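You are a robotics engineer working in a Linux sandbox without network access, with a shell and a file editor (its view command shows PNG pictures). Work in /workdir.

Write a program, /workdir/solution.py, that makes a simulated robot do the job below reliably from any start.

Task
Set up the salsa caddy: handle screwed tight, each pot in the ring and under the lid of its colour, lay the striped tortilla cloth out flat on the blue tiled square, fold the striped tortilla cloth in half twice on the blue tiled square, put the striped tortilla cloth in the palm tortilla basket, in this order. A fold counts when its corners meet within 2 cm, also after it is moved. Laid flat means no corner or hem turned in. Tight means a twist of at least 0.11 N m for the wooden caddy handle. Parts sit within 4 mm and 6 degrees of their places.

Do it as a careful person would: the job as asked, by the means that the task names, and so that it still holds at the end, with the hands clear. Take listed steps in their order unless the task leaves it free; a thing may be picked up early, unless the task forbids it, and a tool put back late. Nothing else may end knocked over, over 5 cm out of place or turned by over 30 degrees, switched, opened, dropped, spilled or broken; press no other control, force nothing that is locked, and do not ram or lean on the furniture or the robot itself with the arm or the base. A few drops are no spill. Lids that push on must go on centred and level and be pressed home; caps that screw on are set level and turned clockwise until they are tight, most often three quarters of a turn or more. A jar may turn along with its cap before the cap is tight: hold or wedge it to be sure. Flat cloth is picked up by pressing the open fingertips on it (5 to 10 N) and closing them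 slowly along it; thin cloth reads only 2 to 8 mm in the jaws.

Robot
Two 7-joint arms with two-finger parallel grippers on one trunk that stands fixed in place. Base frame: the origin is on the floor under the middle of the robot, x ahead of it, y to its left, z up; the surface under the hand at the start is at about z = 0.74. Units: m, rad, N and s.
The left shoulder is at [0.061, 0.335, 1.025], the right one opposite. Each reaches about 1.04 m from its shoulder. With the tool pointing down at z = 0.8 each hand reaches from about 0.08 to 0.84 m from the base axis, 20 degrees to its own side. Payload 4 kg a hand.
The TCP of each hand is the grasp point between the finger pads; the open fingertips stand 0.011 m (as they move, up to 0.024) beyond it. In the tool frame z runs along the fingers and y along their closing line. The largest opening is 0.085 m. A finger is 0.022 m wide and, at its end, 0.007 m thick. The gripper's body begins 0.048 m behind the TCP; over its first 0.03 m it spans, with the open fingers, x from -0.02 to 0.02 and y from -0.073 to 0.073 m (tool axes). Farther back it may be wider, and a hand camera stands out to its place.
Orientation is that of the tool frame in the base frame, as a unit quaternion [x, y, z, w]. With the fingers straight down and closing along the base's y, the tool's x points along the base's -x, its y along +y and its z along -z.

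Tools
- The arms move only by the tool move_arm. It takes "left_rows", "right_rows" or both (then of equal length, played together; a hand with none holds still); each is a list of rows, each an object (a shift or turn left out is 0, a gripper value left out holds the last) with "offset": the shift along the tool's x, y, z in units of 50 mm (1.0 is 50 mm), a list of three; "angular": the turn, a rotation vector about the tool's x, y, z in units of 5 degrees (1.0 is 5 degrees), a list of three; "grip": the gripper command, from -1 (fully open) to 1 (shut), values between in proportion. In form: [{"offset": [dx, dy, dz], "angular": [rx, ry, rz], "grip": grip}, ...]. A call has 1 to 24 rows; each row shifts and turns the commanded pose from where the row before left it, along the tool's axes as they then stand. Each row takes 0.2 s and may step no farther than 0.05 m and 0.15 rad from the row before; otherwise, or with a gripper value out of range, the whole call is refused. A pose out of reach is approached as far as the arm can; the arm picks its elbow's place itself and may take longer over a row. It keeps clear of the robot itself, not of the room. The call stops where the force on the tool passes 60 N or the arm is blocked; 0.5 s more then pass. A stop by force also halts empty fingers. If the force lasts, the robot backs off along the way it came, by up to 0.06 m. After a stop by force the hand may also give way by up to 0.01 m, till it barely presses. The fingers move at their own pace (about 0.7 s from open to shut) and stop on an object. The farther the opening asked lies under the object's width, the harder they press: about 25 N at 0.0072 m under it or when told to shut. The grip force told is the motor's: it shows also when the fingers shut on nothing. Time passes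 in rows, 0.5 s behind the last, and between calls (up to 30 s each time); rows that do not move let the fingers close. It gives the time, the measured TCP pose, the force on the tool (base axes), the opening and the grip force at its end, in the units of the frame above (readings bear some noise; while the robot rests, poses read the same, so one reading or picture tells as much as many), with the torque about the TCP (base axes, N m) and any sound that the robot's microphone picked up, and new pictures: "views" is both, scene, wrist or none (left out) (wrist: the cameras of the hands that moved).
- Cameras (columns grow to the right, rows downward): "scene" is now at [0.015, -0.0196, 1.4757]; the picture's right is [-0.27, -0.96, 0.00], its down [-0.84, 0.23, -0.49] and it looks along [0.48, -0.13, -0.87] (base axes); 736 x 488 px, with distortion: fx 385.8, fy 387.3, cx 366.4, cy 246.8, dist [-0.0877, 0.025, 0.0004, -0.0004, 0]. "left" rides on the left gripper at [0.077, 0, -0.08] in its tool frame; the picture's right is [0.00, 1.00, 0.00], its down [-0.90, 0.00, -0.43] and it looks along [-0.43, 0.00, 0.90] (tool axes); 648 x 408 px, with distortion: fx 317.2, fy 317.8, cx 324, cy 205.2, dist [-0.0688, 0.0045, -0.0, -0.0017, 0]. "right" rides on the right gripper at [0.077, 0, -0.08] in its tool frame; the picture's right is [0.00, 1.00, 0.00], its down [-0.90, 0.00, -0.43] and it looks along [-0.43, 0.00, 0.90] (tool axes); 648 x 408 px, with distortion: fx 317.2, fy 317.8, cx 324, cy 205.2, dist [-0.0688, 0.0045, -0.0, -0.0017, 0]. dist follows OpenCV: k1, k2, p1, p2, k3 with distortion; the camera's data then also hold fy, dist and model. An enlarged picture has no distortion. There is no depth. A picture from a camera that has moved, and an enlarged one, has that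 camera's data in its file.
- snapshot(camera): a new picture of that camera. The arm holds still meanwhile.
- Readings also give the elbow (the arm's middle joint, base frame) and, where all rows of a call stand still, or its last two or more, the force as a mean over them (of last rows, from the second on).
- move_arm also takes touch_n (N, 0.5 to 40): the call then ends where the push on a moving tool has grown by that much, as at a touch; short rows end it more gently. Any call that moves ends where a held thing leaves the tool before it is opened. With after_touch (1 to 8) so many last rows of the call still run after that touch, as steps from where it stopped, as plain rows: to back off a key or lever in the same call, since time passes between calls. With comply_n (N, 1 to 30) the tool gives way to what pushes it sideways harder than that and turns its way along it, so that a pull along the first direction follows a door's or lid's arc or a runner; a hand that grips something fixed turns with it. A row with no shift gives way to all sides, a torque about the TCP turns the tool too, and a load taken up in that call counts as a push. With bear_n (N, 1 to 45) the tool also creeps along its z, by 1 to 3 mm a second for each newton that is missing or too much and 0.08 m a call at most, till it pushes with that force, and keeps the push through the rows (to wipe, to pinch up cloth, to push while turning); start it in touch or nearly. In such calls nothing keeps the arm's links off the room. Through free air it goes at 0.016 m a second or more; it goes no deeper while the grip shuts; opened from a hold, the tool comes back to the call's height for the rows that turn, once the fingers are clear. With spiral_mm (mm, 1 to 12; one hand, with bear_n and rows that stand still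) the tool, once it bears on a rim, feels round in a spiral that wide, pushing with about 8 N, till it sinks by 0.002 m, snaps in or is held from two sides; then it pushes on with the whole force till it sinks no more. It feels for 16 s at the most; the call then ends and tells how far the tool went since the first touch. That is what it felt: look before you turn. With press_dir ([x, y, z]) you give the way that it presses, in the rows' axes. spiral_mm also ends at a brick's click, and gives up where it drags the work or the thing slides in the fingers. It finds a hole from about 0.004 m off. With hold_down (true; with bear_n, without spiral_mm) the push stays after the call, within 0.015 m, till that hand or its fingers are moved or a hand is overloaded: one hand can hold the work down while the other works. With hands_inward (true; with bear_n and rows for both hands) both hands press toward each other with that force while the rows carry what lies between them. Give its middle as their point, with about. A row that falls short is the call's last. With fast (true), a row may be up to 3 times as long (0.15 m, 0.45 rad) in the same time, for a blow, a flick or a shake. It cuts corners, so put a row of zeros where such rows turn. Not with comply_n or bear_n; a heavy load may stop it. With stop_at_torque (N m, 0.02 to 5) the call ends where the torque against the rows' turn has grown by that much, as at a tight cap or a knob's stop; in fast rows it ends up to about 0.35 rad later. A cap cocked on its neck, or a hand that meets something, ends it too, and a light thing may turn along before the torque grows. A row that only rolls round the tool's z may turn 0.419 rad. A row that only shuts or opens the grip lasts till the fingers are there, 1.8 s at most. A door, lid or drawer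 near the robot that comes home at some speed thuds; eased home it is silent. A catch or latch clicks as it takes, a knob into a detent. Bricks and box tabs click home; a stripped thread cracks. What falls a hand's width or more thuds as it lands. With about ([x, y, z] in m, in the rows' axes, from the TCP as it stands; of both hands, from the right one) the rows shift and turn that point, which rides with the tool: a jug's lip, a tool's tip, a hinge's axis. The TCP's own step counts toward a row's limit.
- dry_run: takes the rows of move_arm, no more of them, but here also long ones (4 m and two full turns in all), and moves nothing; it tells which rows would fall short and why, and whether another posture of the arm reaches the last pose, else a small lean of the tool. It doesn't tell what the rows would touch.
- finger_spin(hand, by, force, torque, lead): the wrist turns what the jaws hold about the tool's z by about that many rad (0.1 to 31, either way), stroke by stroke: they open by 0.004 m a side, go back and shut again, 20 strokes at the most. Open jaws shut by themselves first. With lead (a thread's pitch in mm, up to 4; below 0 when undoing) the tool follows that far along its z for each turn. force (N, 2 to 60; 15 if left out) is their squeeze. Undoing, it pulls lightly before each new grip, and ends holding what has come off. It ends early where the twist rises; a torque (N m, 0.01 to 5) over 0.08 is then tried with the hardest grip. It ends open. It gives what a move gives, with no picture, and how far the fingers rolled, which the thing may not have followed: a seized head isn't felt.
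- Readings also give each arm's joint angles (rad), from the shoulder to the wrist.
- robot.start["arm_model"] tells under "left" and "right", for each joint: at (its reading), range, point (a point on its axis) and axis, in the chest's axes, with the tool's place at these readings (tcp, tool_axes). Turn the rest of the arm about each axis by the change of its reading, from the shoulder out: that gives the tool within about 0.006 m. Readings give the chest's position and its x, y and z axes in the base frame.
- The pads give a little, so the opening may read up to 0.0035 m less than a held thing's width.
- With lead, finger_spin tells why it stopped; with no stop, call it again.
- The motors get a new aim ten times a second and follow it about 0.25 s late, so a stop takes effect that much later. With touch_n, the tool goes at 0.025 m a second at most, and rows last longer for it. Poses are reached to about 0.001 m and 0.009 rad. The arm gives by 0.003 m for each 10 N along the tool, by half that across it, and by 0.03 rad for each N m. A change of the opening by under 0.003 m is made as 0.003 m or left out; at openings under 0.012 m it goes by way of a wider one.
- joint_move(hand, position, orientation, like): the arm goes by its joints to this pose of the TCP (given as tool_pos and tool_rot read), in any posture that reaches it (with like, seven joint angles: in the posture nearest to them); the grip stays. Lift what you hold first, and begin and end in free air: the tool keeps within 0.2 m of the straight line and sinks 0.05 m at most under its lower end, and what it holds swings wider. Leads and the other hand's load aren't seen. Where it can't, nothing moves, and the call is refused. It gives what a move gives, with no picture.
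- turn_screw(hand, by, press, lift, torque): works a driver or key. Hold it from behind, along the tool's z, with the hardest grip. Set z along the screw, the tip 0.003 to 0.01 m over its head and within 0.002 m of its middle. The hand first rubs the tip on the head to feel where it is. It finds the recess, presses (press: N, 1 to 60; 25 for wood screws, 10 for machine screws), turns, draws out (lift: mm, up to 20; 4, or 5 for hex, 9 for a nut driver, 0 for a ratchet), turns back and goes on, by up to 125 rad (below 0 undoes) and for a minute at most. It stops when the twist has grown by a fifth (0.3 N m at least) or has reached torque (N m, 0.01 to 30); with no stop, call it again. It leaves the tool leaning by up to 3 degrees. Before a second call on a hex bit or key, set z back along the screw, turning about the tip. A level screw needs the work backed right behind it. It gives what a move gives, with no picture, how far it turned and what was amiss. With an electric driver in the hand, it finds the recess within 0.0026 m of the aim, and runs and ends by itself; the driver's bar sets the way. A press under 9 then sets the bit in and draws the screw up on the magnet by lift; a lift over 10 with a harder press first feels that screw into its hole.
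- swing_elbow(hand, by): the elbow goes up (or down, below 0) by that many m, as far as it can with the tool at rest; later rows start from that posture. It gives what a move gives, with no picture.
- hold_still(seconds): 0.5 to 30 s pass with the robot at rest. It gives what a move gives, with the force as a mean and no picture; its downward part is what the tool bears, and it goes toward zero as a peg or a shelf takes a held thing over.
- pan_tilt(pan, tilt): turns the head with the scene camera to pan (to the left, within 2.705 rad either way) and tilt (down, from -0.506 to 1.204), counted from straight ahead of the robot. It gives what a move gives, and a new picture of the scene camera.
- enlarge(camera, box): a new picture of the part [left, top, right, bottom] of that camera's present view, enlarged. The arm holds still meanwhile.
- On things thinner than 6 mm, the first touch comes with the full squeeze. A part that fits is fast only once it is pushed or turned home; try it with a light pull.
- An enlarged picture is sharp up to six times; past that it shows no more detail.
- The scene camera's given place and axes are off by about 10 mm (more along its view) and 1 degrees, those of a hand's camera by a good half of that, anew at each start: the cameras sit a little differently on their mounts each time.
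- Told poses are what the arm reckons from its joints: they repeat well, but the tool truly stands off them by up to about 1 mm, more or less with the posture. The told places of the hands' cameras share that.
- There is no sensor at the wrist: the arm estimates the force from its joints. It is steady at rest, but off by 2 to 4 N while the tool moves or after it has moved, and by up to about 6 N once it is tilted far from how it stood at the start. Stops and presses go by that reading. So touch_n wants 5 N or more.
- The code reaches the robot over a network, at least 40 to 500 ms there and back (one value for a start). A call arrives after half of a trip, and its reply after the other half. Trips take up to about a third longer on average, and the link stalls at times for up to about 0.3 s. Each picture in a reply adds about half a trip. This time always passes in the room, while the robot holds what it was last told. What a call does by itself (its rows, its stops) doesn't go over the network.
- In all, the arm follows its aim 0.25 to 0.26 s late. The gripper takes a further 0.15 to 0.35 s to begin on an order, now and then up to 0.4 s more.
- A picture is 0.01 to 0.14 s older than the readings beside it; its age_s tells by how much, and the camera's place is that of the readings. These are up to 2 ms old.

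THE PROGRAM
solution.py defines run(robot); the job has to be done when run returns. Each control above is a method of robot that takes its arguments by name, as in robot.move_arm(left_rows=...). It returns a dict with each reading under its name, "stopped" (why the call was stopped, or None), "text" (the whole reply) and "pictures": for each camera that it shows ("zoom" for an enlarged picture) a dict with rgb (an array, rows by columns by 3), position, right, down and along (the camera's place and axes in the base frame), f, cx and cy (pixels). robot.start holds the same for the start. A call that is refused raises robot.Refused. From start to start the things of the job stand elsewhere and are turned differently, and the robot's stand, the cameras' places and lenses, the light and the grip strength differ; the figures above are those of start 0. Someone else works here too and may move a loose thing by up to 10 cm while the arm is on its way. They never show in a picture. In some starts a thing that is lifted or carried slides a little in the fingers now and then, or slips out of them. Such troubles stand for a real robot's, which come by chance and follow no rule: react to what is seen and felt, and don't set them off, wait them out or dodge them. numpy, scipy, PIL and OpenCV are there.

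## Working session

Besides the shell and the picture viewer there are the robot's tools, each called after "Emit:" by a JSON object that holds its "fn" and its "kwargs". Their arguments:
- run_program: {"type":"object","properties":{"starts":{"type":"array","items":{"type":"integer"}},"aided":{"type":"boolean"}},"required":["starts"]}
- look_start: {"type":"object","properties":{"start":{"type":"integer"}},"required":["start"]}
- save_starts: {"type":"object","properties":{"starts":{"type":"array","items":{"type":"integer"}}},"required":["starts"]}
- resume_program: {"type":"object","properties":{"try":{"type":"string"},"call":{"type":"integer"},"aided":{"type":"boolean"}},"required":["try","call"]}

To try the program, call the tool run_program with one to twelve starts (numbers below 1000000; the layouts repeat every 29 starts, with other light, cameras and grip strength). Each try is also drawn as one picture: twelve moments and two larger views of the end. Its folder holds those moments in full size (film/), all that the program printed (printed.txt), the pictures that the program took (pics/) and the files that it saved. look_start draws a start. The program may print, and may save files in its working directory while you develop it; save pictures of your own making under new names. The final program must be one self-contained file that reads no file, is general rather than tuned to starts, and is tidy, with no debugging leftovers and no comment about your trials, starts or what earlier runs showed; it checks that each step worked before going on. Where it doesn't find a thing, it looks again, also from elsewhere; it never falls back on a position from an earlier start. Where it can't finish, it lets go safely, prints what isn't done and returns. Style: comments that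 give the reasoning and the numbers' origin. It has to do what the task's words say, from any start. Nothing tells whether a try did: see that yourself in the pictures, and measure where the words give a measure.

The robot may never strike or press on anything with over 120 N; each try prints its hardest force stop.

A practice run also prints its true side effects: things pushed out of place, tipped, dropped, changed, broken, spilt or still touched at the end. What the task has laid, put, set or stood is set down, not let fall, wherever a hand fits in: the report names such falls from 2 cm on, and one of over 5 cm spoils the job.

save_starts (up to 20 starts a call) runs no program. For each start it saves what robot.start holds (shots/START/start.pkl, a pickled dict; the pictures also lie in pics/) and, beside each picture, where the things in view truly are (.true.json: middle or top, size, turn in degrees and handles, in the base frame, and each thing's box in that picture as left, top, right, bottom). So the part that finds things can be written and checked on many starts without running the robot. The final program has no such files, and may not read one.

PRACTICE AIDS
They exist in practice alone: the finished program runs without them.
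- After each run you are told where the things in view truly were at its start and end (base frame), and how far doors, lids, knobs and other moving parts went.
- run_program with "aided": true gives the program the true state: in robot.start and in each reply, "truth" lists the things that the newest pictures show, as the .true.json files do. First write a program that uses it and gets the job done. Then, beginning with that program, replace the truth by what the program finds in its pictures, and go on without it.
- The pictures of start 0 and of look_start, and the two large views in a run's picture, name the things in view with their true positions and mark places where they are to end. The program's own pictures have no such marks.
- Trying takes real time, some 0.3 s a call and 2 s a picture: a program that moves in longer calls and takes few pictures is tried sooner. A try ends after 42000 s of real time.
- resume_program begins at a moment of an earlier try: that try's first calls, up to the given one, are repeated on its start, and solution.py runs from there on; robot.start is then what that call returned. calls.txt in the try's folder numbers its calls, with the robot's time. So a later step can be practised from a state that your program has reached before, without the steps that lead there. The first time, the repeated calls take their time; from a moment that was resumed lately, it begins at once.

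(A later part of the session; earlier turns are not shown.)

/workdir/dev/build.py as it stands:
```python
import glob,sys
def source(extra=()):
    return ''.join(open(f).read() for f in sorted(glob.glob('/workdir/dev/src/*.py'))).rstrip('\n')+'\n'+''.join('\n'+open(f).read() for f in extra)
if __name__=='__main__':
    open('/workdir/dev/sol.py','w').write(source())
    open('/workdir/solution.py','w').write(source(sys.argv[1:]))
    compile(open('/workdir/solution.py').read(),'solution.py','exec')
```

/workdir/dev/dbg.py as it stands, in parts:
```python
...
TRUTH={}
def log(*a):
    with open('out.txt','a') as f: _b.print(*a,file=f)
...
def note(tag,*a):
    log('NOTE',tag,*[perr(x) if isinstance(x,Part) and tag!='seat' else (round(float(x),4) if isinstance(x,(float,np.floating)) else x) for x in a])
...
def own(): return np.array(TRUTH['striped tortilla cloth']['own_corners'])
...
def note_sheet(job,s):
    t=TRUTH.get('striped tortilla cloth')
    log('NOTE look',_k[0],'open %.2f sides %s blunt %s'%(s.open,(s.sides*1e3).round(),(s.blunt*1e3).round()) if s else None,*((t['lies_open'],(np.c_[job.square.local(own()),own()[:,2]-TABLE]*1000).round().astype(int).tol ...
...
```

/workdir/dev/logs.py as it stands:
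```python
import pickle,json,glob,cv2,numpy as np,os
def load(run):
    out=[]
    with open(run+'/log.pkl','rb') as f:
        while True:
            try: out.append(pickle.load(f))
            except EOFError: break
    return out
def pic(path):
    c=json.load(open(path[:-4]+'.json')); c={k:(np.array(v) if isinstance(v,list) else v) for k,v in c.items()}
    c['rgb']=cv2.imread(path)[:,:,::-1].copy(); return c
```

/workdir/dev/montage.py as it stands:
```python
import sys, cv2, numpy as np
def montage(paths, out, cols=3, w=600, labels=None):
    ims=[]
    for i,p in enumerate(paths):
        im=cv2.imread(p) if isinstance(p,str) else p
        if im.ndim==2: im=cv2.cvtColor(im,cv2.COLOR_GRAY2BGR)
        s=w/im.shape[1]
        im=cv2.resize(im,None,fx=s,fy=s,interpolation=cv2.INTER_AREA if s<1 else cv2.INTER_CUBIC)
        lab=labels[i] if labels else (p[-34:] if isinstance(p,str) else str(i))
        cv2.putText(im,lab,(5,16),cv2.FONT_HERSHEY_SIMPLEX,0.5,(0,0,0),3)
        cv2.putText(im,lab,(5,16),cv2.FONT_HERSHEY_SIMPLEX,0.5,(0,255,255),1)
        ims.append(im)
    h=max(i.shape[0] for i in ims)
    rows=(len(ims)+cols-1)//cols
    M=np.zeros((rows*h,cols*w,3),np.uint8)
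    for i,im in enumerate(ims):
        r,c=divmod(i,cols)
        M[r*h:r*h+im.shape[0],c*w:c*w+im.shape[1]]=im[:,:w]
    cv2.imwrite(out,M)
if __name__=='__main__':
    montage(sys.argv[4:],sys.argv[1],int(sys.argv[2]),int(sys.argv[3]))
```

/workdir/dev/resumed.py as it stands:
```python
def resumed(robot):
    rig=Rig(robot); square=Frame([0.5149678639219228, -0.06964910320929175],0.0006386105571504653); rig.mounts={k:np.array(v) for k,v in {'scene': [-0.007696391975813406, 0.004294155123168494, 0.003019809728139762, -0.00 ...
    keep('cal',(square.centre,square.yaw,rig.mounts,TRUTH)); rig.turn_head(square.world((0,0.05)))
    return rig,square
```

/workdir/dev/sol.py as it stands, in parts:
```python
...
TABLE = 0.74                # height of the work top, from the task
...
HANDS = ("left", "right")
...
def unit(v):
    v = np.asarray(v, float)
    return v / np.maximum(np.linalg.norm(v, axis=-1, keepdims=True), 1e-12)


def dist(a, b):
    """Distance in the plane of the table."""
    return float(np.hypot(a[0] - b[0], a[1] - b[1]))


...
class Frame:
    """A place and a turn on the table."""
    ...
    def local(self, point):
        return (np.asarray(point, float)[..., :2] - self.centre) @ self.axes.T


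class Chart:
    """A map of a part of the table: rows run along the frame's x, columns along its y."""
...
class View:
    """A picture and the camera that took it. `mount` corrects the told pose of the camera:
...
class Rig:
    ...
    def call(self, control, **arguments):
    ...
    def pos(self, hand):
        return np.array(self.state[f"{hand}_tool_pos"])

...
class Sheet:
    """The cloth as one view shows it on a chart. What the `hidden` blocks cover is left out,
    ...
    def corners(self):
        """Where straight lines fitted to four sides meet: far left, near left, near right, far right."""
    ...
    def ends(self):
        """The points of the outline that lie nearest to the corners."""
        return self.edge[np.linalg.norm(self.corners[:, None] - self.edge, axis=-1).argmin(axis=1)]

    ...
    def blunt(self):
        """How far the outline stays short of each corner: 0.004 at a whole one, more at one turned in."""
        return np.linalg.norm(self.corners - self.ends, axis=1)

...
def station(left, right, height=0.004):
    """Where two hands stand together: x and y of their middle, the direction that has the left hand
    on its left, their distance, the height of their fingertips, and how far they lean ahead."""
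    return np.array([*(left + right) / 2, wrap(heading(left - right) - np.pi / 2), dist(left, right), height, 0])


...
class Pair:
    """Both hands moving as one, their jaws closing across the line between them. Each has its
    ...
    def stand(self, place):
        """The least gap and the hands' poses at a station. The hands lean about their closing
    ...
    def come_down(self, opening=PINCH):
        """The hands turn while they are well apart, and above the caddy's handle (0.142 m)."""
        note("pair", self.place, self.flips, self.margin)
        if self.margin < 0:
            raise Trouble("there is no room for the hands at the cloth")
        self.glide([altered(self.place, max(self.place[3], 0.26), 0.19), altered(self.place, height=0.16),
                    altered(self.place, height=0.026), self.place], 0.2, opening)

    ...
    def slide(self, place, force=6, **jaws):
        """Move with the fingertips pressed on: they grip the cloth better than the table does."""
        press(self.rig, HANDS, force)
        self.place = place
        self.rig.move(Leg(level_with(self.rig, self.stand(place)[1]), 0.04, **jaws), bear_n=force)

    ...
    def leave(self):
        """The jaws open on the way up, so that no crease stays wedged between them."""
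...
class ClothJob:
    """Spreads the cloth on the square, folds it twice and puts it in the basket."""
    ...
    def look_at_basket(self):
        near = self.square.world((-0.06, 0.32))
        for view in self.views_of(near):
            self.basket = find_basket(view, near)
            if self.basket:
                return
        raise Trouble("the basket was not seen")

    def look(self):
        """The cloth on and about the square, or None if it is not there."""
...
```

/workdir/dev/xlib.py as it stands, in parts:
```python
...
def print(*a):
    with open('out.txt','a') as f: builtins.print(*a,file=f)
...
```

View /workdir/view/a.png

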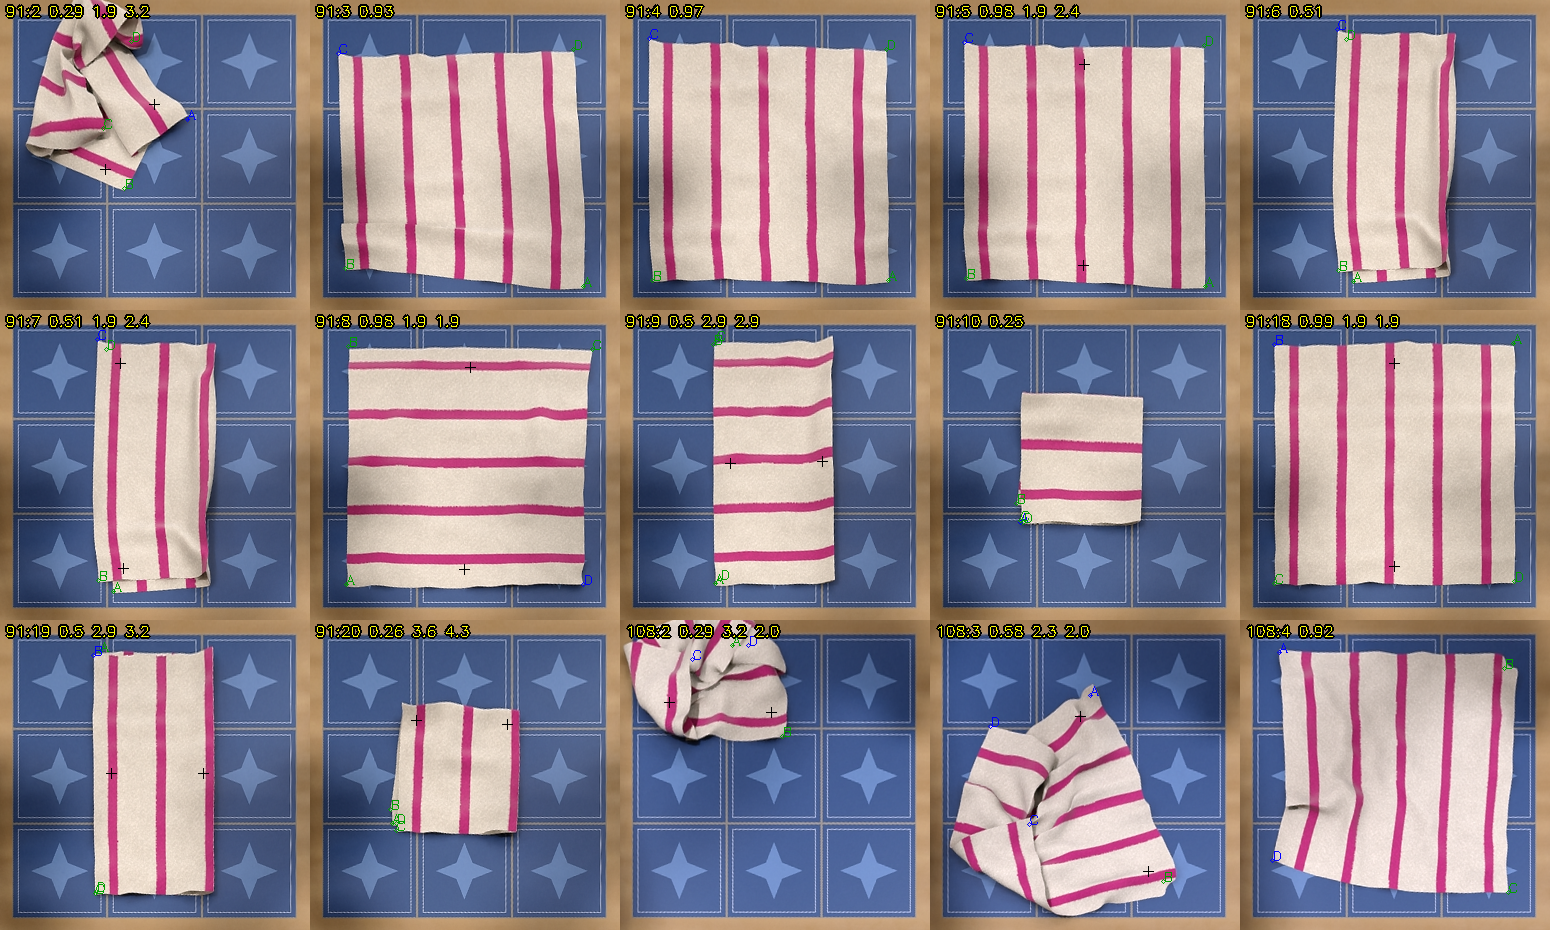

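```bash
cd /workdir/dev && cat kinks.py looks.py seq.py; ls ../runs | sed 's/_start.*//' | uniq -c | awk '$1>3'
```

```text
import sys,glob,re,numpy as np
R=[]
for r in sys.argv[1:]:
  for run in sorted(glob.glob('/workdir/runs/'+r)):
    c=None;hold=None
    for l in open(run+'/out.txt'):
        if l.startswith('NOTE hold'): hold=np.array(eval(re.search(r'\[\[.*\]\]',l).group(0)))*1e3
        if l.startswith(('PRINT','NOTE trail')): hold=None
        if l.startswith('NOTE look'):
            m=re.search(r'([\d.]+) (\[\[.*\]\])',l)
            if not m: continue
            o,n=float(m.group(1)),np.array(eval(m.group(2)),float)
            if hold is not None and c is not None and o>.8:
                ii=[np.argmin(np.linalg.norm(c[:,:2]-p,axis=1)) for p in hold]
                if (ii[0]-ii[1])%2==1:
                  for p,i,j in zip(hold,ii,ii[::-1]):
                    k=(2*i-j)%4; a=c[j,:2]-c[i,:2]; L=np.linalg.norm(a); a/=L; d=p-c[i,:2]
                    before=np.linalg.norm(c[k]-c[i])
                    if L>255 and np.linalg.norm(d)<70: R.append((d@a,abs(a[0]*d[1]-a[1]*d[0]),np.linalg.norm(n[k]-n[i]),before,'ABCD'[i]+'ABCD'[j].lower(),'LR'[int(n[i,1]<n[j,1])],run.split('start')[-1]+':'+l.split()[2]))
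            c=n;hold=None
for a,b,s,be,n,h,r in sorted(R,key=lambda x:(x[4],x[0])): print('%s %s %3d %3d %3d>%3d%s %-6s'%(n,h,a,b,be,s,'*' if s<278 else ' ',r),end=' | ' )
from common import *
def tile(run,f,size=300):
    c,y,m,T=pickle.load(open(run+'/cal.pkl','rb')); sq=Frame(c,y)
    tag,p,t=pickle.load(open(f,'rb')); v=View(p,'scene',m['scene'])
    if tag.startswith('*'):
        im=p['rgb'][:,:,::-1]; w=im.shape[0]; x=(im.shape[1]-w)//2; return cv2.resize(im[:,x:x+w],(size,size),interpolation=cv2.INTER_AREA),tag
    ch=Chart(sq,(-.24,.26),(-.22,.28),.5/size); im=np.ascontiguousarray(np.clip(v.draw(ch,.003)[0]*180,0,255).astype(np.uint8)[:,:,::-1])
    for q in (t or {}).get('own_corners',()): cv2.circle(im,tuple(int(round(a)) for a in ch.index(q)[::-1]),3,(0,220,0),1)
    return np.ascontiguousarray(im[::-1,::-1]),tag
if __name__=='__main__':
    cols,size,which=int(sys.argv[1]),int(sys.argv[2]),sys.argv[3]; ims=[];L=[]
    for r in sys.argv[4:]:
      for run in sorted(glob.glob('/workdir/runs/'+r)):
        for f in sorted(glob.glob(run+'/look*.pkl')):
            im,tag=tile(run,f,size)
            if which=='all' or (which=='flat' and not tag.startswith('*')) or any(tag.startswith(w) for w in which.split(',')): ims.append(im); L.append(run.split('start')[-1]+':'+f[-6:-4]+tag)
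    montage(ims,'../view/a.png',cols,size,L)
import sys,glob,re
for r in sys.argv[1:]:
  for run in sorted(glob.glob('/workdir/runs/'+r),key=lambda p:(p.split('_start')[0],int(p.split('start')[-1]))):
    o=[]
    for l in open(run+'/out.txt'):
        w=l.split()
        if l.startswith('NOTE look'): o.append('\n   ' [:0]+'| %s:%s'%(w[2],w[4] if w[3]=='open' else '-'))
        elif l.startswith('NOTE hold'): o.append('H%.1f%s'%(float(w[2]),'+' if float(w[-2])>0 else '-'))
        elif l.startswith('NOTE stretched'): o.append('s%s%d'%(w[2][0],float(w[3])*1e3))
        elif l.startswith('NOTE trail'): o.append('T')
        elif l.startswith('NOTE smooth'): o.append('S')
        elif l.startswith('NOTE act'): o.append(' '.join(w[2:]))
        elif l.startswith('NOTE DONE'): o.append('DONE')
        elif l.startswith('PRINT') or re.match(r'^\w*\.?\w*(Error|Trouble|Slipped)',l) or l.startswith(('Trouble','Slipped')): o.append('['+l.strip().replace('PRINT ','').replace('flatten: ','')[:60]+']')
    print(run.split('/')[-1],' '.join(o))
      6 005
     12 006
      4 007
      4 009
      4 010
      6 011
     12 015
     12 019
     12 028
      5 050
     12 066
```

```bash
cd /workdir/dev && awk '/NOTE look 2 /,/NOTE look 3 /' ../runs/066_start108/out.txt | sed 's/ e=\[[^]]*\]//g; s/ Mz=[-0-9.e]*//g; s/ q7=[-0-9.e]*//g' | cut -c1-300
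```

```text
NOTE look 2 open 0.30 sides [135. 178. 166. 185.] blunt [26. 17. 15. 25.] 0.29 [[158, 51, 1], [47, -10, 1], [141, 100, 39], [158, 32, 35]]
NOTE hold 0.4522 [[0.08550001775526916, 0.12350000002704344], [0.07650001242099941, 0.00799999852450701]] -1.0 0.0144
NOTE pair [ 0.4965 -0.0542 -0.0775  0.1159  0.004   0.    ] (0, 0) 0.0144
  #267 move_arm t=717.2 real=906  l[23] p=[0.5038, 0.0075, 0.7682] F=[0.3, 0.9, 4.4] o=0.0396 g=0.7 r[23] p=[0.4915, -0.1159, 0.7669] F=[-1.3, -0.2, -0.5] o=0.04 g=0.2  
  #268 move_arm t=718.9 real=915 {'bear_n': 7} l[4] p=[0.5035, 0.0072, 0.7664] F=[0.6, 0.2, 4.6] o=0.04 g=0.4 r[4] p=[0.4923, -0.1149, 0.7646] F=[-0.6, -1.3, 6.8] o=0.0404 g=1.0  
  #269 move_arm t=720.5 real=924 {'bear_n': 7} l[4] p=[0.5036, 0.0072, 0.7659] F=[-0.3, 0.4, 6.6] o=0.04 g=0.3 r[4] p=[0.4923, -0.1149, 0.7646] F=[-0.4, -1.1, 5.3] o=0.0404 g=1.3  
  #270 move_arm t=729.2 real=996 {'bear_n': 7} l[12] p=[0.504, 0.0082, 0.7696] F=[-0.2, -0.4, 7.3] o=0.0032 g=38.8 r[12] p=[0.4917, -0.1158, 0.7664] F=[-0.6, 0.8, 6.4] o=0.002 g=16.3  
NOTE pinch [0.0032, 0.002] [38.8, 16.3]
  #271 move_arm t=734.7 real=1036  l[22] p=[0.4553, -0.0589, 1.1244] F=[-0.6, -0.2, -0.2] o=0.0029 g=39.2 r[22] p=[0.4554, -0.1812, 1.1258] F=[-2.0, 1.1, -1.3] o=0.002 g=16.0  
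  #272 move_arm t=736.2 real=1046  l[3] p=[0.4552, -0.0589, 1.1243] F=[-0.6, -0.2, -0.3] o=0.0029 g=38.8 r[3] p=[0.4554, -0.1811, 1.1253] F=[-1.9, 1.0, -1.2] o=0.002 g=16.7  
NOTE lifted [0.0029, 0.002]
  #273 move_arm t=738.8 real=1063 {'touch_n': 5} l[14] p=[0.454, -0.0332, 1.1265] F=[0.3, -3.0, 0.7] o=0.0029 g=38.8 r[14] p=[0.4551, -0.2071, 1.1272] F=[-0.8, 4.1, -0.7] o=0.002 g=16.1 stopped in row 8 (right hand): the force on the tool changed by as much as was asked; the commanded pose now lies 
NOTE stretched True 0.1593 [0.0029, 0.002]
  #274 move_arm t=740.1 real=1069  l[2] p=[0.4567, -0.0391, 1.1279] F=[-0.8, -0.9, -0.1] o=0.0029 g=38.9 r[2] p=[0.4559, -0.2008, 1.1287] F=[-1.4, 0.3, -1.0] o=0.002 g=16.7  
  #275 move_arm t=746.0 real=1104  l[24] p=[0.35, -0.0417, 0.8121] F=[-0.7, 0.4, -0.1] o=0.0029 g=38.2 r[24] p=[0.349, -0.2006, 0.8118] F=[-0.4, 1.3, -1.7] o=0.002 g=17.0  
  #276 move_arm t=747.9 real=1116  l[5] p=[0.3396, -0.0438, 0.7722] F=[-1.9, -0.5, 9.4] o=0.0029 g=38.9 r[5] p=[0.339, -0.1998, 0.7684] F=[-1.6, 0.8, 0.5] o=0.002 g=16.2  
  #277 move_arm t=749.6 real=1128 {'bear_n': 8} l[4] p=[0.3396, -0.0436, 0.7724] F=[-1.7, -0.7, 8.1] o=0.0029 g=38.7 r[4] p=[0.3391, -0.1999, 0.766] F=[-1.4, 0.2, 6.9] o=0.002 g=16.2  
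  #278 move_arm t=751.3 real=1139 {'bear_n': 8} l[4] p=[0.3396, -0.0436, 0.7724] F=[-1.8, -0.8, 8.1] o=0.0029 g=38.5 r[4] p=[0.3392, -0.1999, 0.7657] F=[-2.4, -0.1, 7.6] o=0.002 g=16.5  
  #279 move_arm t=753.8 real=1151 {'bear_n': 8} l[8] p=[0.2962, -0.0356, 0.7649] F=[-0.5, -1.2, 3.7] o=0.0408 g=1.3 r[8] p=[0.2958, -0.204, 0.7635] F=[0.5, 0.6, 7.6] o=0.04 g=0.7  
  #280 move_arm t=755.3 real=1157  l[2] p=[0.2954, -0.0353, 0.7874] F=[-2.6, -1.5, 0.5] o=0.0404 g=0.0 r[2] p=[0.2951, -0.204, 0.7863] F=[-0.9, -1.5, -1.4] o=0.0396 g=0.0  
  #281 move_arm t=757.6 real=1159  l[7] p=[0.2941, -0.0366, 0.9239] F=[-1.3, -0.8, -1.1] o=0.0404 g=0.0 r[7] p=[0.2943, -0.2042, 0.9247] F=[-1.5, 0.6, -1.8] o=0.0396 g=0.0  
  #282 move_arm t=759.0 real=1160  l[2] p=[0.2958, 0.01, 0.9638] F=[-0.3, -1.2, 0.3] o=0.0404 g=0.0 r[2] p=[0.296, -0.2499, 0.9639] F=[-0.5, 0.8, -0.3] o=0.0396 g=0.1  
  #283 move_arm t=762.5 real=1163  l[13] p=[0.46, 0.3081, 1.0519] F=[-1.4, -1.2, -0.9] o=0.0404 g=0.1 r[13] p=[0.4612, -0.4512, 1.0495] F=[-0.9, 1.7, -1.5] o=0.0396 g=0.1  
  #284 enlarge scene
  #285 enlarge scene
NOTE basket 0.1953 [0.3354 0.194 ] 0.0
NOTE look 3 open 0.57 sides [195. 211. 273. 229.] blunt [35. 31. 19.  7.] 0.58 [[97, -7, 23], [-132, -97, 1], [-61, 67, 22], [59, 115, 4]]
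```

```bash
cd /workdir/dev && cat > riv.py <<'EOF'
"""per corner: pinches near it, and its lasting defect (least distance to the outline's virtual corner in the first series of near-flat looks)"""
from common import *
import re
rows=[]
for r in sys.argv[1:]:
  for run in sorted(glob.glob('/workdir/runs/'+r),key=lambda p:int(p.split('start')[-1])):
    if not os.path.exists(run+'/cal.pkl'): continue
    c,y,m,T=pickle.load(open(run+'/cal.pkl','rb')); sq=Frame(c,y)
    ev=[[] for _ in range(4)]; C=None; last=''; k=0; best=np.full(4,99.); seen=False
    for l in open(run+'/out.txt'):
        if l.startswith('  #'): last=l
        if l.startswith('NOTE look'):
            k=int(l.split()[2]); mm=re.search(r'([\d.]+) (\[\[.*\]\])',l)
            if not mm: continue
            o,C=float(mm.group(1)),np.array(eval(mm.group(2)),float)
            if o>.9:
                tag,p,t=pickle.load(open(f'{run}/look{k:02d}.pkl','rb'))
                s=Sheet(View(p,'scene',m['scene']),Chart(sq,(-.21,.25),(-.2,.3),.0015))
                d=np.linalg.norm(sq.local(s.corners)[None]*1e3-C[:,None,:2],axis=2).min(axis=1); best=np.minimum(best,d); seen=True
            elif seen and o<.55: break
        if l.startswith('NOTE pinch') and C is not None:
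            for p,o in re.findall(r'p=(\[.*?\]).*? o=([-\d.e]+)',last):
                d=np.linalg.norm(C[:,:2]-sq.local(np.array(eval(p)))*1e3,axis=1)
                for i in np.flatnonzero(d<50): ev[i].append('%d:%d/%.1f'%(k,d[i],float(o)*1e3))
        if l.startswith('NOTE stretched'):
            for e in ev:
                if e and e[-1].startswith('%d:'%k): e[-1]+='s'+l.split()[2][0]
    if seen: print(run.split('/')[-1],' | '.join('%s %2d%s %s'%('ABCD'[i],best[i],'*' if best[i]>11 else '',' '.join(ev[i])) for i in range(4)))
EOF
python3 riv.py '028*' '050*' '066*'; grep -h "NOTE pinch" ../runs/066_start108/out.txt ../runs/066_start91/out.txt | tr '\n' ' ' | sed 's/NOTE pinch//g'
```

```text
028_start60 A  1 2:36/6.5 3:49/3.6 9:38/2.0 | B  2 2:14/6.5 5:24/2.0sF 9:42/2.0 | C  1 1:17/6.8 4:25/6.8sT 5:25/2.3sF | D  0 2:16/6.5 3:25/3.6 4:26/6.8sT
028_start63 A  1 2:24/2.0sF 4:22/8.8sT 5:27/9.5sT 21:43/2.0 | B  0 3:35/2.0sT 4:47/2.0sT 10:38/2.0 13:38/2.0 18:38/2.0 21:38/2.0 | C  0 2:35/2.7sF 3:26/10.0sT 10:38/2.0 13:39/2.7 18:39/2.0 | D  2 3:49/2.0sT 5:24/2.0sT
028_start65 A  3 2:35/4.4sT 4:45/2.0sT 8:36/2.0 | B  3 2:21/4.4sT 4:15/2.0sT | C  1 1:28/2.0 2:45/4.4sT 4:29/2.7sT | D  2 3:42/2.0sT 8:38/2.0
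028_start67 A  1 3:28/4.3sT 8:44/3.6 20:39/2.3 | B 16* 2:11/3.3sT 3:15/2.0sT | C  0 1:42/5.9 2:38/7.3sT 13:39/2.0 16:38/2.6 | D  1 2:30/3.3sT 8:36/2.3 13:43/2.0 16:40/2.3 20:40/2.3
028_start72 A  5 3:37/2.0sT | B  3 2:30/2.4sT 3:38/2.0sT | C  1 1:23/2.8 | D  1 
028_start73 A  3 3:39/1.7sT 4:39/2.0sT 5:42/2.0sF | B  1 5:37/2.0sF | C  2 1:25/2.4 2:25/10.9sT 3:36/2.0sT | D  4 3:40/1.7sT 4:30/2.0sT
028_start76 A  0 4:32/2.0sF 5:36/2.0 6:39/2.5 7:39/2.0 8:38/2.5 9:38/2.5 10:37/2.0 11:39/2.5 12:38/2.0 13:38/2.0 14:38/2.0 16:38/2.0 17:39/2.0 18:39/2.0 20:38/2.0 21:40/2.0 22:40/2.5 | B 47* 2:31/2.0 3:32/6.7sT 15:34/2.0 | C  0 1:10/9.2 3:28/2.0sT 15:41/2.5 19:40/2.5sT | D  1 4:38/2.0sF 5:37/2.5 6:38/2.5 7:37/2.0 8:37/2.5 9:38/2.0 10:38/2.0 11:37/2.0 12:37/2.0 13:37/2.0 14:36/2.5 16:38/2.0 17:38/2.0 18:37/2.0 19:39/2.5sT 20:41/2.0 21:39/2.0 22:41/2.5
028_start85 A  2 2:49/2.3sT 3:37/2.3sT 7:48/0.0 10:37/2.3 | B  1 2:21/2.3sT 3:41/2.3sT 10:36/2.0 | C  3 1:18/3.6 | D  1 7:36/7.9
066_start87 A  1 4:41/0.0 5:40/1.6 6:40/3.6 7:24/2.3 9:31/5.2sT 10:43/4.0sT 12:43/2.3sT | B  2 2:34/1.6sT 4:36/0.0 7:42/2.3 9:11/2.9sT 11:35/2.0sT | C  4 6:49/3.6 10:39/2.0sT 11:41/2.0sT | D  3 6:32/3.6 9:47/5.2sT 10:43/4.0sT 12:41/2.0sT
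066_start90 A  1 3:40/2.2sT 6:37/2.2sF | B  1 2:35/2.5sT 4:41/2.2sT 6:39/2.2sF | C  2 1:42/4.0 2:49/2.5sT 4:38/2.5sT | D  1 3:42/2.9sT
066_start91 A  2 2:43/3.2sF | B  2 2:32/1.9sF | C  4 1:39/2.9 2:49/1.9sF | D  3 
066_start93 A  3 3:43/0.0 4:41/2.4sT 9:39/2.0 | B  2 3:36/2.0 4:37/2.0sT 9:40/2.0 | C  2 3:9/0.0 4:17/2.4sT | D  3 2:49/3.2
066_start97 A  4 4:41/2.0sF | B  3 2:40/2.0sT 4:41/2.0sF | C  2 1:16/4.8 2:29/1.6sT 3:32/1.6sT 8:38/2.0 | D  3 3:18/2.0sT 8:41/2.0
066_start98 A  0 5:41/2.0sF 12:41/2.0 | B 33* 5:20/2.0sF | C  0 2:35/3.2sT 3:19/2.0 4:15/2.7sT 16:40/2.0 20:36/2.0 | D  1 3:38/0.9 4:36/1.2sT 12:26/1.5 16:33/2.0 20:38/2.0
066_start99 A  1 2:35/6.1sT 3:41/2.3sF | B  2 3:34/2.3sF | C  2 1:24/9.1 2:37/3.0sT | D  4 2:43/3.0sT
066_start100 A  1 3:41/2.1sT | B  2 2:30/2.1sT 3:41/2.1sT | C  2 1:36/8.0 2:46/3.2sT | D  1 
066_start106 A  2 4:40/2.8sT 7:25/6.8sT 9:35/2.0 12:35/0.0 13:47/2.8 14:26/2.0sT 18:37/2.0sT 19:41/2.0sF 21:32/2.0 | B  2 3:48/2.0 6:49/3.2 7:29/1.6sT 9:32/2.0 10:10/2.4sT 11:12/2.0 13:12/3.2 18:24/2.4sT 19:22/2.8sF 21:32/2.0 | C  8 1:48/3.6 5:34/2.4sT 8:48/3.2sT 12:34/8.0 14:45/2.0sT 20:33/2.0 | D 21* 2:48/2.0 4:41/2.8sT 7:48/6.8sT 9:10/2.0 10:16/4.8sT 12:30/0.0 14:25/2.0sT 20:37/2.8
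066_start108 A  0 3:28/2.3sT 10:40/2.0 14:39/2.0 17:38/2.0 | B 13* 2:32/2.0sT 3:22/2.0sT 14:23/2.0 | C  0 1:16/6.8 6:41/2.0 21:39/2.0 | D  0 6:36/2.0 10:38/2.0 17:39/2.0 21:39/2.0
066_start110 A  1 5:26/2.0 7:38/2.0 9:37/2.0 | B  3 4:46/4.3sT 5:30/3.1 7:38/2.0 | C  3 1:47/2.7 6:25/2.0 | D  2 6:36/2.0 9:38/2.0
 [0.0068] [27.1]  [0.0032, 0.002] [38.8, 16.3]  [0.0023, 0.002] [38.4, 30.6]  [0.002, 0.002] [38.7, 18.7]  [0.002, 0.002] [38.2, 38.6]  [0.002, 0.002] [38.6, 38.6]  [0.002, 0.002] [39.1, 38.8]  [0.002, 0.002] [39.5, 39.5]  [0.0029] [5.1]  [0.0019, 0.0032] [12.4, 6.3]  [0.0019, 0.0024] [17.3, 7.4]  [0.0019, 0.0024] [22.1, 7.4]  [0.0019, 0.0019] [13.5, 23.7]  [0.0029, 0.0029] [7.3, 24.0]  [0.006, 0.0036] [6.5, 18.5]  [0.0024, 0.0036] [4.4, 23.2]  [0.0019, 0.0112] [23.4, 15.5]  [0.0019, 0.0024] [10.6, 7.1]  [0.0019, 0.0032] [10.6, 14.7]  [0.0024, 0.0029] [15.3, 9.7]  [0.0019, 0.0019] [18.0, 17.6]  [0.0019, 0.0019] [16.6, 19.2]  [0.0029, 0.0032] [7.2, 23.9]  [0.0036, 0.0043] [2.9, 6.4] 
```

```bash
cd /workdir/dev && python3 lk.py 7 225 066 88:2-22 87:2-8
```

```text
(no output)
```

View /workdir/view/a.png

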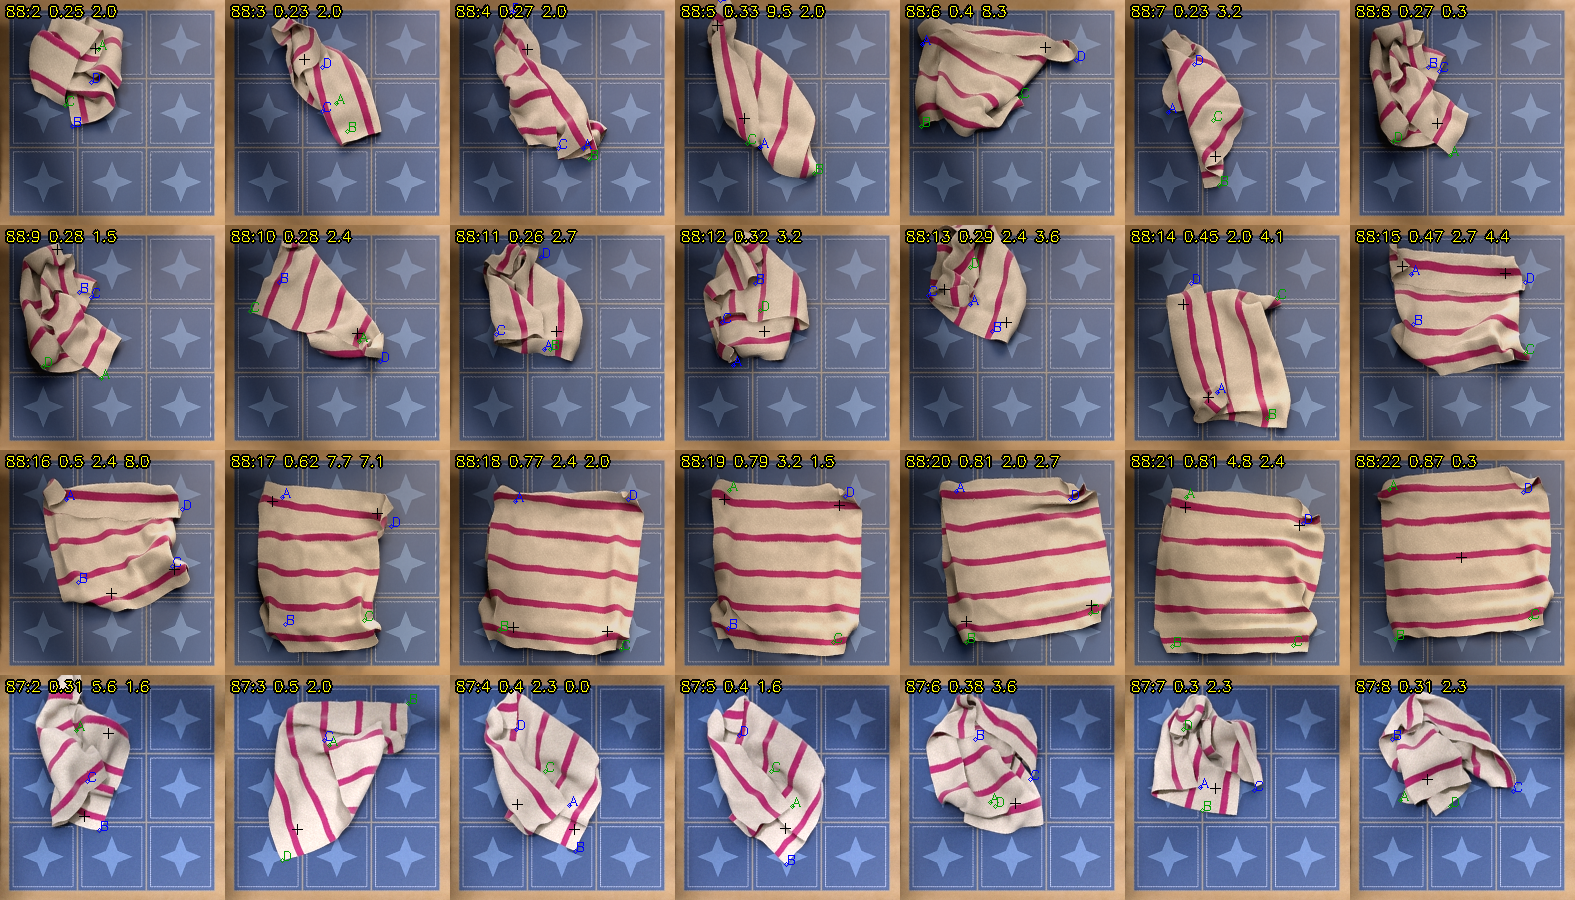

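```bash
cd /workdir/dev && for f in z11 z12 z13 z14 z15 z16 z17; do echo "== $f"; cat $f.py | cut -c1-190 | head -24; done; ls ../runs | grep -E '^0(2[9]|3|4|5|6[0-5])' | tr '\n' ' '
```

```text
== z11
def carry_doubled(self, start, frame, path, shift=(0, 0)):
        route = stations(frame, start[3], path)
        pair = Pair(self.rig, self.blocks, [start, route[0], altered(route[-1], height=0.05)])
        pair.come_down()
        caught = pair.pinch(start + [*shift, 0, 0, 0], 8)
        pk=lambda:[self.rig.call('enlarge',camera=h,box=[64,20,584,348]) for h in HANDS]
        pk()
        pair.lift(route[0][4], route[0]); pk()
        pair.glide(route[1:2], 0.1)
        for p in [(route[1]+route[2])/2,route[2],(route[2]+route[3])/2]:
            pair.glide([p], 0.1); pk()
        pair.glide(route[3:], 0.1); pk()
        self.rig.move(Leg(dict.fromkeys(HANDS), opening=0.022, rows=4))
        pair.leave()
ClothJob.carry_doubled=carry_doubled
== z12
def run(robot):
    rig,sq=resumed(robot)
    try:
        c=ClothJob(rig,sq,np.array(TRUTH['stone caddy base']['centre'][:2]))
        s=c.look(); c.look_at_basket(); note_sheet(c,s)
        for kind,a,b,force in OPS:
            n=np.argmax(s.blunt); corner,d=s.corners[n],s.blunt[n]; u=unit(s.centre-corner)
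            if d<.008: break
            anchor=corner+.3*u
            P=[corner+(k*d+m)*u for k,m in (a,b)]
            routes=[[station(*[p,anchor][::o]) for p in P] for o in (1,-1)]
            pair,end=max(((Pair(rig,c.blocks,r),r[1]) for r in routes if abs(r[0][2])<1.9),key=lambda p:p[0].margin)
            pair.come_down(GAP)
            if kind=='slide': pair.slide(end,force)
            else:
                press(rig,HANDS,5); h=min(HANDS,key=lambda h:dist(rig.pos(h),corner)); pos,rot=pair.stand(end)[1][h]
                z=rig.pos(h)[2]+force/1e3
                rig.move(Leg({h:rig.shifted(h,force/1e3*UP)}),Leg({h:(np.append(pos[:2],z),rot)},.04)); pair.place=end
            if WATCH:
                for hgt,op in ((.004,None),(.04,None),(.1,None),(.1,.06)):
                    if hgt>.004: pair.glide([altered(pair.place,height=hgt)],.2,op)
                    [rig.call('enlarge',camera=h,box=[174,130,474,408]) for h in HANDS]
            pair.leave(); s=c.look(); note_sheet(c,s)
    except Exception: log(_tb.format_exc())
== z13
def run(robot):
    rig,sq=resumed(robot)
    c=ClothJob(rig,sq,np.array(TRUTH['stone caddy base']['centre'][:2]))
    s=c.look(); n=np.argmax(s.blunt); p=s.ends[n]; h='right'
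    for yaw in YAWS:
        R=pointing_down(yaw); eye=above(p-.11*toward(yaw),.2)
        rig.go(h,within_reach(h,eye,R,CAMERA_AT),opening=OPEN)
        v=rig.snap(h); q=v.project(above(p,.008)[None])[0]
        rig.call('enlarge',camera=h,box=[int(q[0]-65),int(q[1]-55),int(q[0]+65),int(q[1]+55)])
== z14
NIP=[0]
def pinch(rig, goals, force=7):
    hands = list(goals)
    press(rig, hands, force)
    goals = level_with(rig, goals)
    for _ in range(3):
        width = max(rig.opening(hand) for hand in hands)
        try:
            rig.move(Leg(goals, opening=(width, NIP[0]), rows=max(1,(width-NIP[0]) / 0.0041 - 0.5)), Leg(dict.fromkeys(hands), rows=2), bear_n=force)
            break
        except Slipped: log('slipped')
    note("pinch", NIP[0],[rig.opening(hand) for hand in hands], [rig.state[hand + "_finger_force"] for hand in hands])
    return True
def check_hold(rig,hands):
    rig.snap('scene'); note('hold?',[rig.opening(hand) for hand in hands], [rig.state[hand + "_finger_force"] for hand in hands],(own()[:,2]*1e3-740).round())
def run(robot):
    rig,sq=resumed(robot)
    try:
        c=ClothJob(rig,sq,np.array(TRUTH['stone caddy base']['centre'][:2]))
        s=c.look(); c.look_at_basket(); note_sheet(c,s)
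        for nip in NIPS:
            NIP[0]=nip
            n=1; corner=s.corners[n]; u=unit(s.centre-corner); xy=corner+.03*u; yaw=heading(u)+np.pi/2
            yaw=min((yaw,yaw+np.pi),key=lambda a:abs(wrist_turn('left',xy,a))); hand='left'
== z15
def run(robot):
    rig,sq=resumed(robot)
    try:
        c=ClothJob(rig,sq,np.array(TRUTH['stone caddy base']['centre'][:2]))
        s=c.look(); c.look_at_basket(); note_sheet(c,s)
        for back,hgt in OPS:
            n=np.argmax(s.blunt); corner,d=s.corners[n],s.blunt[n]; u=unit(s.centre-corner)
            if d<.008: break
            anchor=corner+.33*u
            P=[corner+(2*d-back)*u,corner+d*u,corner-.015*u]
            routes=[[station(*[p,anchor][::o]) for p in P] for o in (1,-1)]
            pair,route=max(((Pair(rig,c.blocks,r),r) for r in routes if abs(r[0][2])<1.9),key=lambda p:p[0].margin)
            h=min(HANDS,key=lambda h:dist(pair.stand(route[0])[1][h][0],corner)); o=[x for x in HANDS if x!=h][0]
            pair.glide([altered(pair.place, height=.19), altered(pair.place, height=0.03)], 0.2, PINCH)
            rig.move(Leg({o:pair.stand(route[0])[1][o]},.08),Leg({h:pair.stand(altered(route[0],height=hgt))[1][h]},.08))
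            press(rig,[o],9)
            rig.call('enlarge',camera=h,box=[174,130,474,408])
            rig.move(Leg({h:None},opening=(PINCH,0),rows=8),Leg({h:None},rows=2)); note('tip',rig.opening(h))
            rig.call('enlarge',camera=h,box=[174,130,474,408])
            try:
                rig.move(Leg({h:pair.stand(altered(route[1],height=.03))[1][h]},.04)); rig.call('enlarge',camera=h,box=[174,130,474,408])
                rig.move(Leg({h:pair.stand(altered(route[2],height=.012))[1][h]},.04)); rig.call('enlarge',camera=h,box=[174,130,474,408])
            except Slipped: log('NOTE slipped')
            rig.move(Leg({h:None},opening=PINCH,rows=4))
== z16
def run(robot):
    rig,sq=resumed(robot)
    try:
        c=ClothJob(rig,sq,np.array(TRUTH['stone caddy base']['centre'][:2]))
        s=c.look(); c.look_at_basket(); note_sheet(c,s)
        if FLIP:
            mark,places,inward=max(s.handholds(),key=lambda h:h[0])
            pair,way=c.plan_spread(places,inward); c.spread(pair,-way); s=c.look(); note_sheet(c,s)
        for k,m,force,gap in OPS:
            n=np.argmax(s.blunt); corner,d=s.corners[n],s.blunt[n]; u=unit(s.centre-corner)
            if d<.008: break
            p=corner+(k*d+m)*u
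            A=[corner+.24*u,corner+(.24+2*d+.02)*u]
            routes=[[station(*[p,a][::o]) for a in A] for o in (1,-1)]
            pair,route=max(((Pair(rig,c.blocks,r),r) for r in routes if abs(r[0][2])<1.9),key=lambda p:p[0].margin)
            poses=pair.stand(route[0])[1]
            h=min(HANDS,key=lambda h:dist(poses[h][0],corner)); o=[x for x in HANDS if x!=h][0]
            rig.move(Leg({h:None},opening=gap),Leg({o:None},opening=PINCH))
            pair.come_down(None)
            pinch(rig,{o:poses[o]})
            press(rig,[h],force); rig.move(Leg({h:None},rows=3),bear_n=force,hold_down=True)
            rig.call('enlarge',camera=h,box=[174,130,474,408])
            try:
                for share in (.33,.67,1):
== z17
def flip(c,s):
    mark,places,inward=max(s.handholds(),key=lambda h:h[0])
    pair,way=c.plan_spread(places,inward); c.spread(pair,-way); s=c.look(); note_sheet(c,s); return s
def run(robot):
    rig,sq=resumed(robot)
    zoom=lambda h:rig.call('enlarge',camera=h,box=[174,130,474,408])
    try:
        c=ClothJob(rig,sq,np.array(TRUTH['stone caddy base']['centre'][:2]))
        s=c.look(); c.look_at_basket(); note_sheet(c,s)
        for op,*a in OPS:
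            if op=='flip': s=flip(c,s); continue
            if op=='flatten': s=c.flatten(); continue
            n=np.argmin(np.linalg.norm(s.corners-own()[WHICH,:2],axis=1)); corner,d=s.corners[n],s.blunt[n]; u=unit(s.centre-corner)
            if d<.008: break
            k,m,par=a
            P=[corner+(k*d+m)*u,corner+d*u,corner-(.005 if op=='iron' else 0)*u]
            routes=[[station(*[p,corner+.25*u][::o]) for p in P] for o in (1,-1)]
            pair,route=max(((Pair(rig,c.blocks,r),r) for r in routes if abs(r[0][2])<1.9),key=lambda p:p[0].margin)
            poses=pair.stand(route[0])[1]
            h=min(HANDS,key=lambda h:dist(poses[h][0],corner)); o=[x for x in HANDS if x!=h][0]
            at=lambda i,z:pair.stand(altered(route[i],height=z))[1][h]
            rig.move(Leg({h:None},opening=0 if op=='iron' else PINCH),Leg({o:None},opening=PINCH))
            pair.glide([altered(pair.place, height=.19), altered(pair.place, height=0.03)], 0.2)
            rig.move(Leg({o:poses[o],h:at(0,.004 if op=='iron' else par)},.08))
029_start85 030_start85 031_start85 032_start85 033_start85 034_start85 035_start85 036_start85 037_start85 038_start85 039_start85 040_start85 041_start85 042_start85 043_start85 044_start85 045_start85 046_start85 047_start85 048_start85 049_start85 050_start66 050_start73 050_start82 050_start85 050_start86 051_start86 052_start85 053_start85 054_start86 055_start67 056_start76 057_start76 058_start76 059_start76 060_start76 061_start76 062_start76 063_start76 064_start76 065_start76 
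```

```bash
cd /workdir/dev && for r in 055 056 057 060 061; do echo "== $r"; grep -E "NOTE look|bear_n" ../runs/${r}_*/out.txt | sed -E 's/^  #[0-9]+ move_arm t=[0-9.]+ real=[0-9]+ (\{[^}]*\}).*/\1/' | uniq | cut -c1-200; done; cat res.py resumed.py z10.py z7.py; grep -n "NOTE look 9 " -B4 ../runs/066_start98/out.txt | cut -c1-150
```

```text
== 055
NOTE look 1 open 0.98 sides [291. 290. 288. 293.] blunt [ 3.  1. 11.  1.] 0.99 [[146, -155, 3], [-132, -133, 1], [-149, 145, 5], [147, 144, 1]]
{'bear_n': 8}
NOTE look 2 open 0.97 sides [292. 288. 281. 294.] blunt [ 4.  2. 10.  1.] 0.98 [[146, -154, 3], [-127, -130, 1], [-148, 145, 5], [147, 144, 1]]
{'bear_n': 8}
NOTE look 3 open 0.97 sides [292. 288. 280. 293.] blunt [ 4.  3. 11.  1.] 0.98 [[146, -154, 3], [-126, -130, 1], [-148, 145, 5], [146, 144, 1]]
== 056
NOTE look 1 open 0.97 sides [287. 295. 290. 287.] blunt [ 5.  3.  3. 28.] 0.98 [[-144, -145, 1], [110, -101, 18], [147, 151, 1], [-144, 153, 1]]
{'bear_n': 8}
NOTE look 2 None 0.31 [[-83, 698, -739], [58, 610, -725], [-71, 480, -739], [-136, 617, -739]]
== 057
NOTE look 1 open 0.97 sides [287. 295. 290. 287.] blunt [ 4.  3.  3. 28.] 0.98 [[-144, -145, 1], [110, -101, 18], [147, 151, 1], [-144, 153, 1]]
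{'bear_n': 8}
NOTE look 2 open 0.88 sides [285. 290. 267. 264.] blunt [ 2.  8.  5. 20.] 0.89 [[-111, -154, 1], [124, -109, 7], [153, 126, 1], [-137, 141, 1]]
== 060
NOTE look 1 open 0.97 sides [287. 295. 290. 287.] blunt [ 4.  3.  3. 28.] 0.98 [[-144, -145, 1], [110, -101, 18], [147, 151, 1], [-144, 153, 1]]
{'bear_n': 7}
== 061
NOTE look 1 open 0.97 sides [287. 295. 290. 287.] blunt [ 4.  3.  3. 28.] 0.98 [[-144, -145, 1], [110, -101, 18], [147, 151, 1], [-144, 153, 1]]
{'bear_n': 7}
NOTE look 2 open 0.95 sides [288. 295. 288. 286.] blunt [ 3. 28.  3. 28.] 0.96 [[-157, -132, 1], [96, -88, 18], [135, 163, 1], [-144, 146, 1]]
{'bear_n': 7}
NOTE look 3 open 0.79 sides [223. 251. 289. 297.] blunt [ 3. 12.  9. 41.] 0.8 [[-177, -84, 1], [72, -62, 18], [68, 191, 1], [-146, 152, 1]]
"""python3 res.py RUN : writes resumed.py with that run's calibration"""
import sys,pickle,glob,numpy as np
run='/workdir/runs/'+sys.argv[1]
c,y,m,T=pickle.load(open(run+'/cal.pkl','rb'))
open('/workdir/dev/resumed.py','w').write(f'''def resumed(robot):
    rig=Rig(robot); square=Frame({c.tolist()},{y}); rig.mounts={{k:np.array(v) for k,v in { {k:v.tolist() for k,v in m.items()} }.items()}}
    keep('cal',(square.centre,square.yaw,rig.mounts,TRUTH)); rig.turn_head(square.world((0,0.05)))
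    return rig,square
''')
def resumed(robot):
    rig=Rig(robot); square=Frame([0.5149678639219228, -0.06964910320929175],0.0006386105571504653); rig.mounts={k:np.array(v) for k,v in {'scene': [-0.007696391975813406, 0.004294155123168494, 0.003019809728139762, -0.007826899943258083, 1.199265952890181e-05, 0.0009947058258742492, 1.2868653563015625e-05, -7.645446273751261e-05, 4.932871328251107e-05], 'left': [0.0028861723976410327, -0.003982753223378084, -0.0005679552218161515, 0.0024827963413485603, -0.006071709446154429, 0.000979733497280725, 0.0003542463735400781, 0.00010530749747925129, -0.00011229301468030868], 'right': [-0.0025426513237435653, 0.0024355269661197314, 0.0018810698658555853, 0.001215816801305079, 0.004468360753341302, 0.012807736054777833, -0.0003672722902596603, -2.8831290342212192e-05, 4.043427275162315e-05]}.items()}
    keep('cal',(square.centre,square.yaw,rig.mounts,TRUTH)); rig.turn_head(square.world((0,0.05)))
    return rig,square
def run(robot):
    rig,sq=resumed(robot)
    try:
        c=ClothJob(rig,sq,np.array(TRUTH['stone caddy base']['centre'][:2]))
        c.do(); log('NOTE DONE')
    except Exception: log(_tb.format_exc())
    o=own(); log('END',TRUTH['striped tortilla cloth'],np.linalg.norm(o[:,None]-o,axis=2).max())
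ROUNDS=5
def run(robot):
    rig=Rig(robot)
    try:
        sq=persist(find_workplace,rig); keep('cal',(sq.centre,sq.yaw,rig.mounts,TRUTH))
        c=ClothJob(rig,sq,np.array(TRUTH['stone caddy base']['centre'][:2]))
        c.do(); log('NOTE DONE')
    except Exception: log(_tb.format_exc())
    o=own(); log('END',TRUTH['striped tortilla cloth'],np.linalg.norm(o[:,None]-o,axis=2).max())
452-  #368 move_arm t=862.7 real=1533  l[1] p=[0.4608, 0.3984, 1.0475] F=[0.8, -1.7, -0.3] Mz=0.05 o=0.0405 g=0.0 q7=0.19 e=[0.1601, 0.3489, 1.433] r[
453-  #369 enlarge scene
454-  #370 enlarge scene
455-NOTE basket 0.2462 [0.4999 0.3539] -0.0698
456:NOTE look 9 open 0.95 sides [279. 288. 290. 291.] blunt [ 1. 18.  1. 11.] 0.96 [[-164, -151, 1], [-129, 114, 1], [132, 145, 1], [113, -135, 1]]
```

```bash
cd /workdir/dev && cat > w1.py <<'EOF'
def tipnote(rig,sq,tag,h):
    rig.call('enlarge',camera=h,box=[174,130,474,408])
    note(tag,(sq.local(rig.pos(h))*1e3).round(),(np.c_[sq.local(own()),own()[:,2]-TABLE]*1000).round().astype(int).tolist())
def run(robot):
    rig,sq=resumed(robot)
    try:
        c=ClothJob(rig,sq,np.array(TRUTH['stone caddy base']['centre'][:2]))
        s=c.look(); c.look_at_basket(); note_sheet(c,s)
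        for force,off,L in OPS:
            n=np.argmax(s.blunt); corner,d=s.corners[n],s.blunt[n]; far=s.corners[(n+2)%4]; u=unit(far-corner)
            if d<.008: break
            P=np.array([s.ends[n]+off*u,far-.03*u])
            routes=[[station(*(P+x*u)[::o]) for x in (0,L)] for o in (1,-1)]
            pair,route=max(((Pair(rig,c.blocks,r),r) for r in routes if abs(r[0][2])<1.9),key=lambda p:p[0].margin)
            h=min(HANDS,key=lambda h:dist(pair.stand(route[0])[1][h][0],corner))
            pair.come_down(.005); tipnote(rig,sq,'down',h)
            pair.slide(route[1],force); tipnote(rig,sq,'in',h)
            pair.slide(route[0],force); tipnote(rig,sq,'out',h)
            pair.leave(); s=c.look(); note_sheet(c,s)
    except Exception: log(_tb.format_exc())
OPS=[(10,0,.04),(20,0,.04),(32,0,.04)]
EOF
python3 res.py 066_start98 && python3 build.py dbg.py resumed.py w1.py
```

```text
(no output)
```

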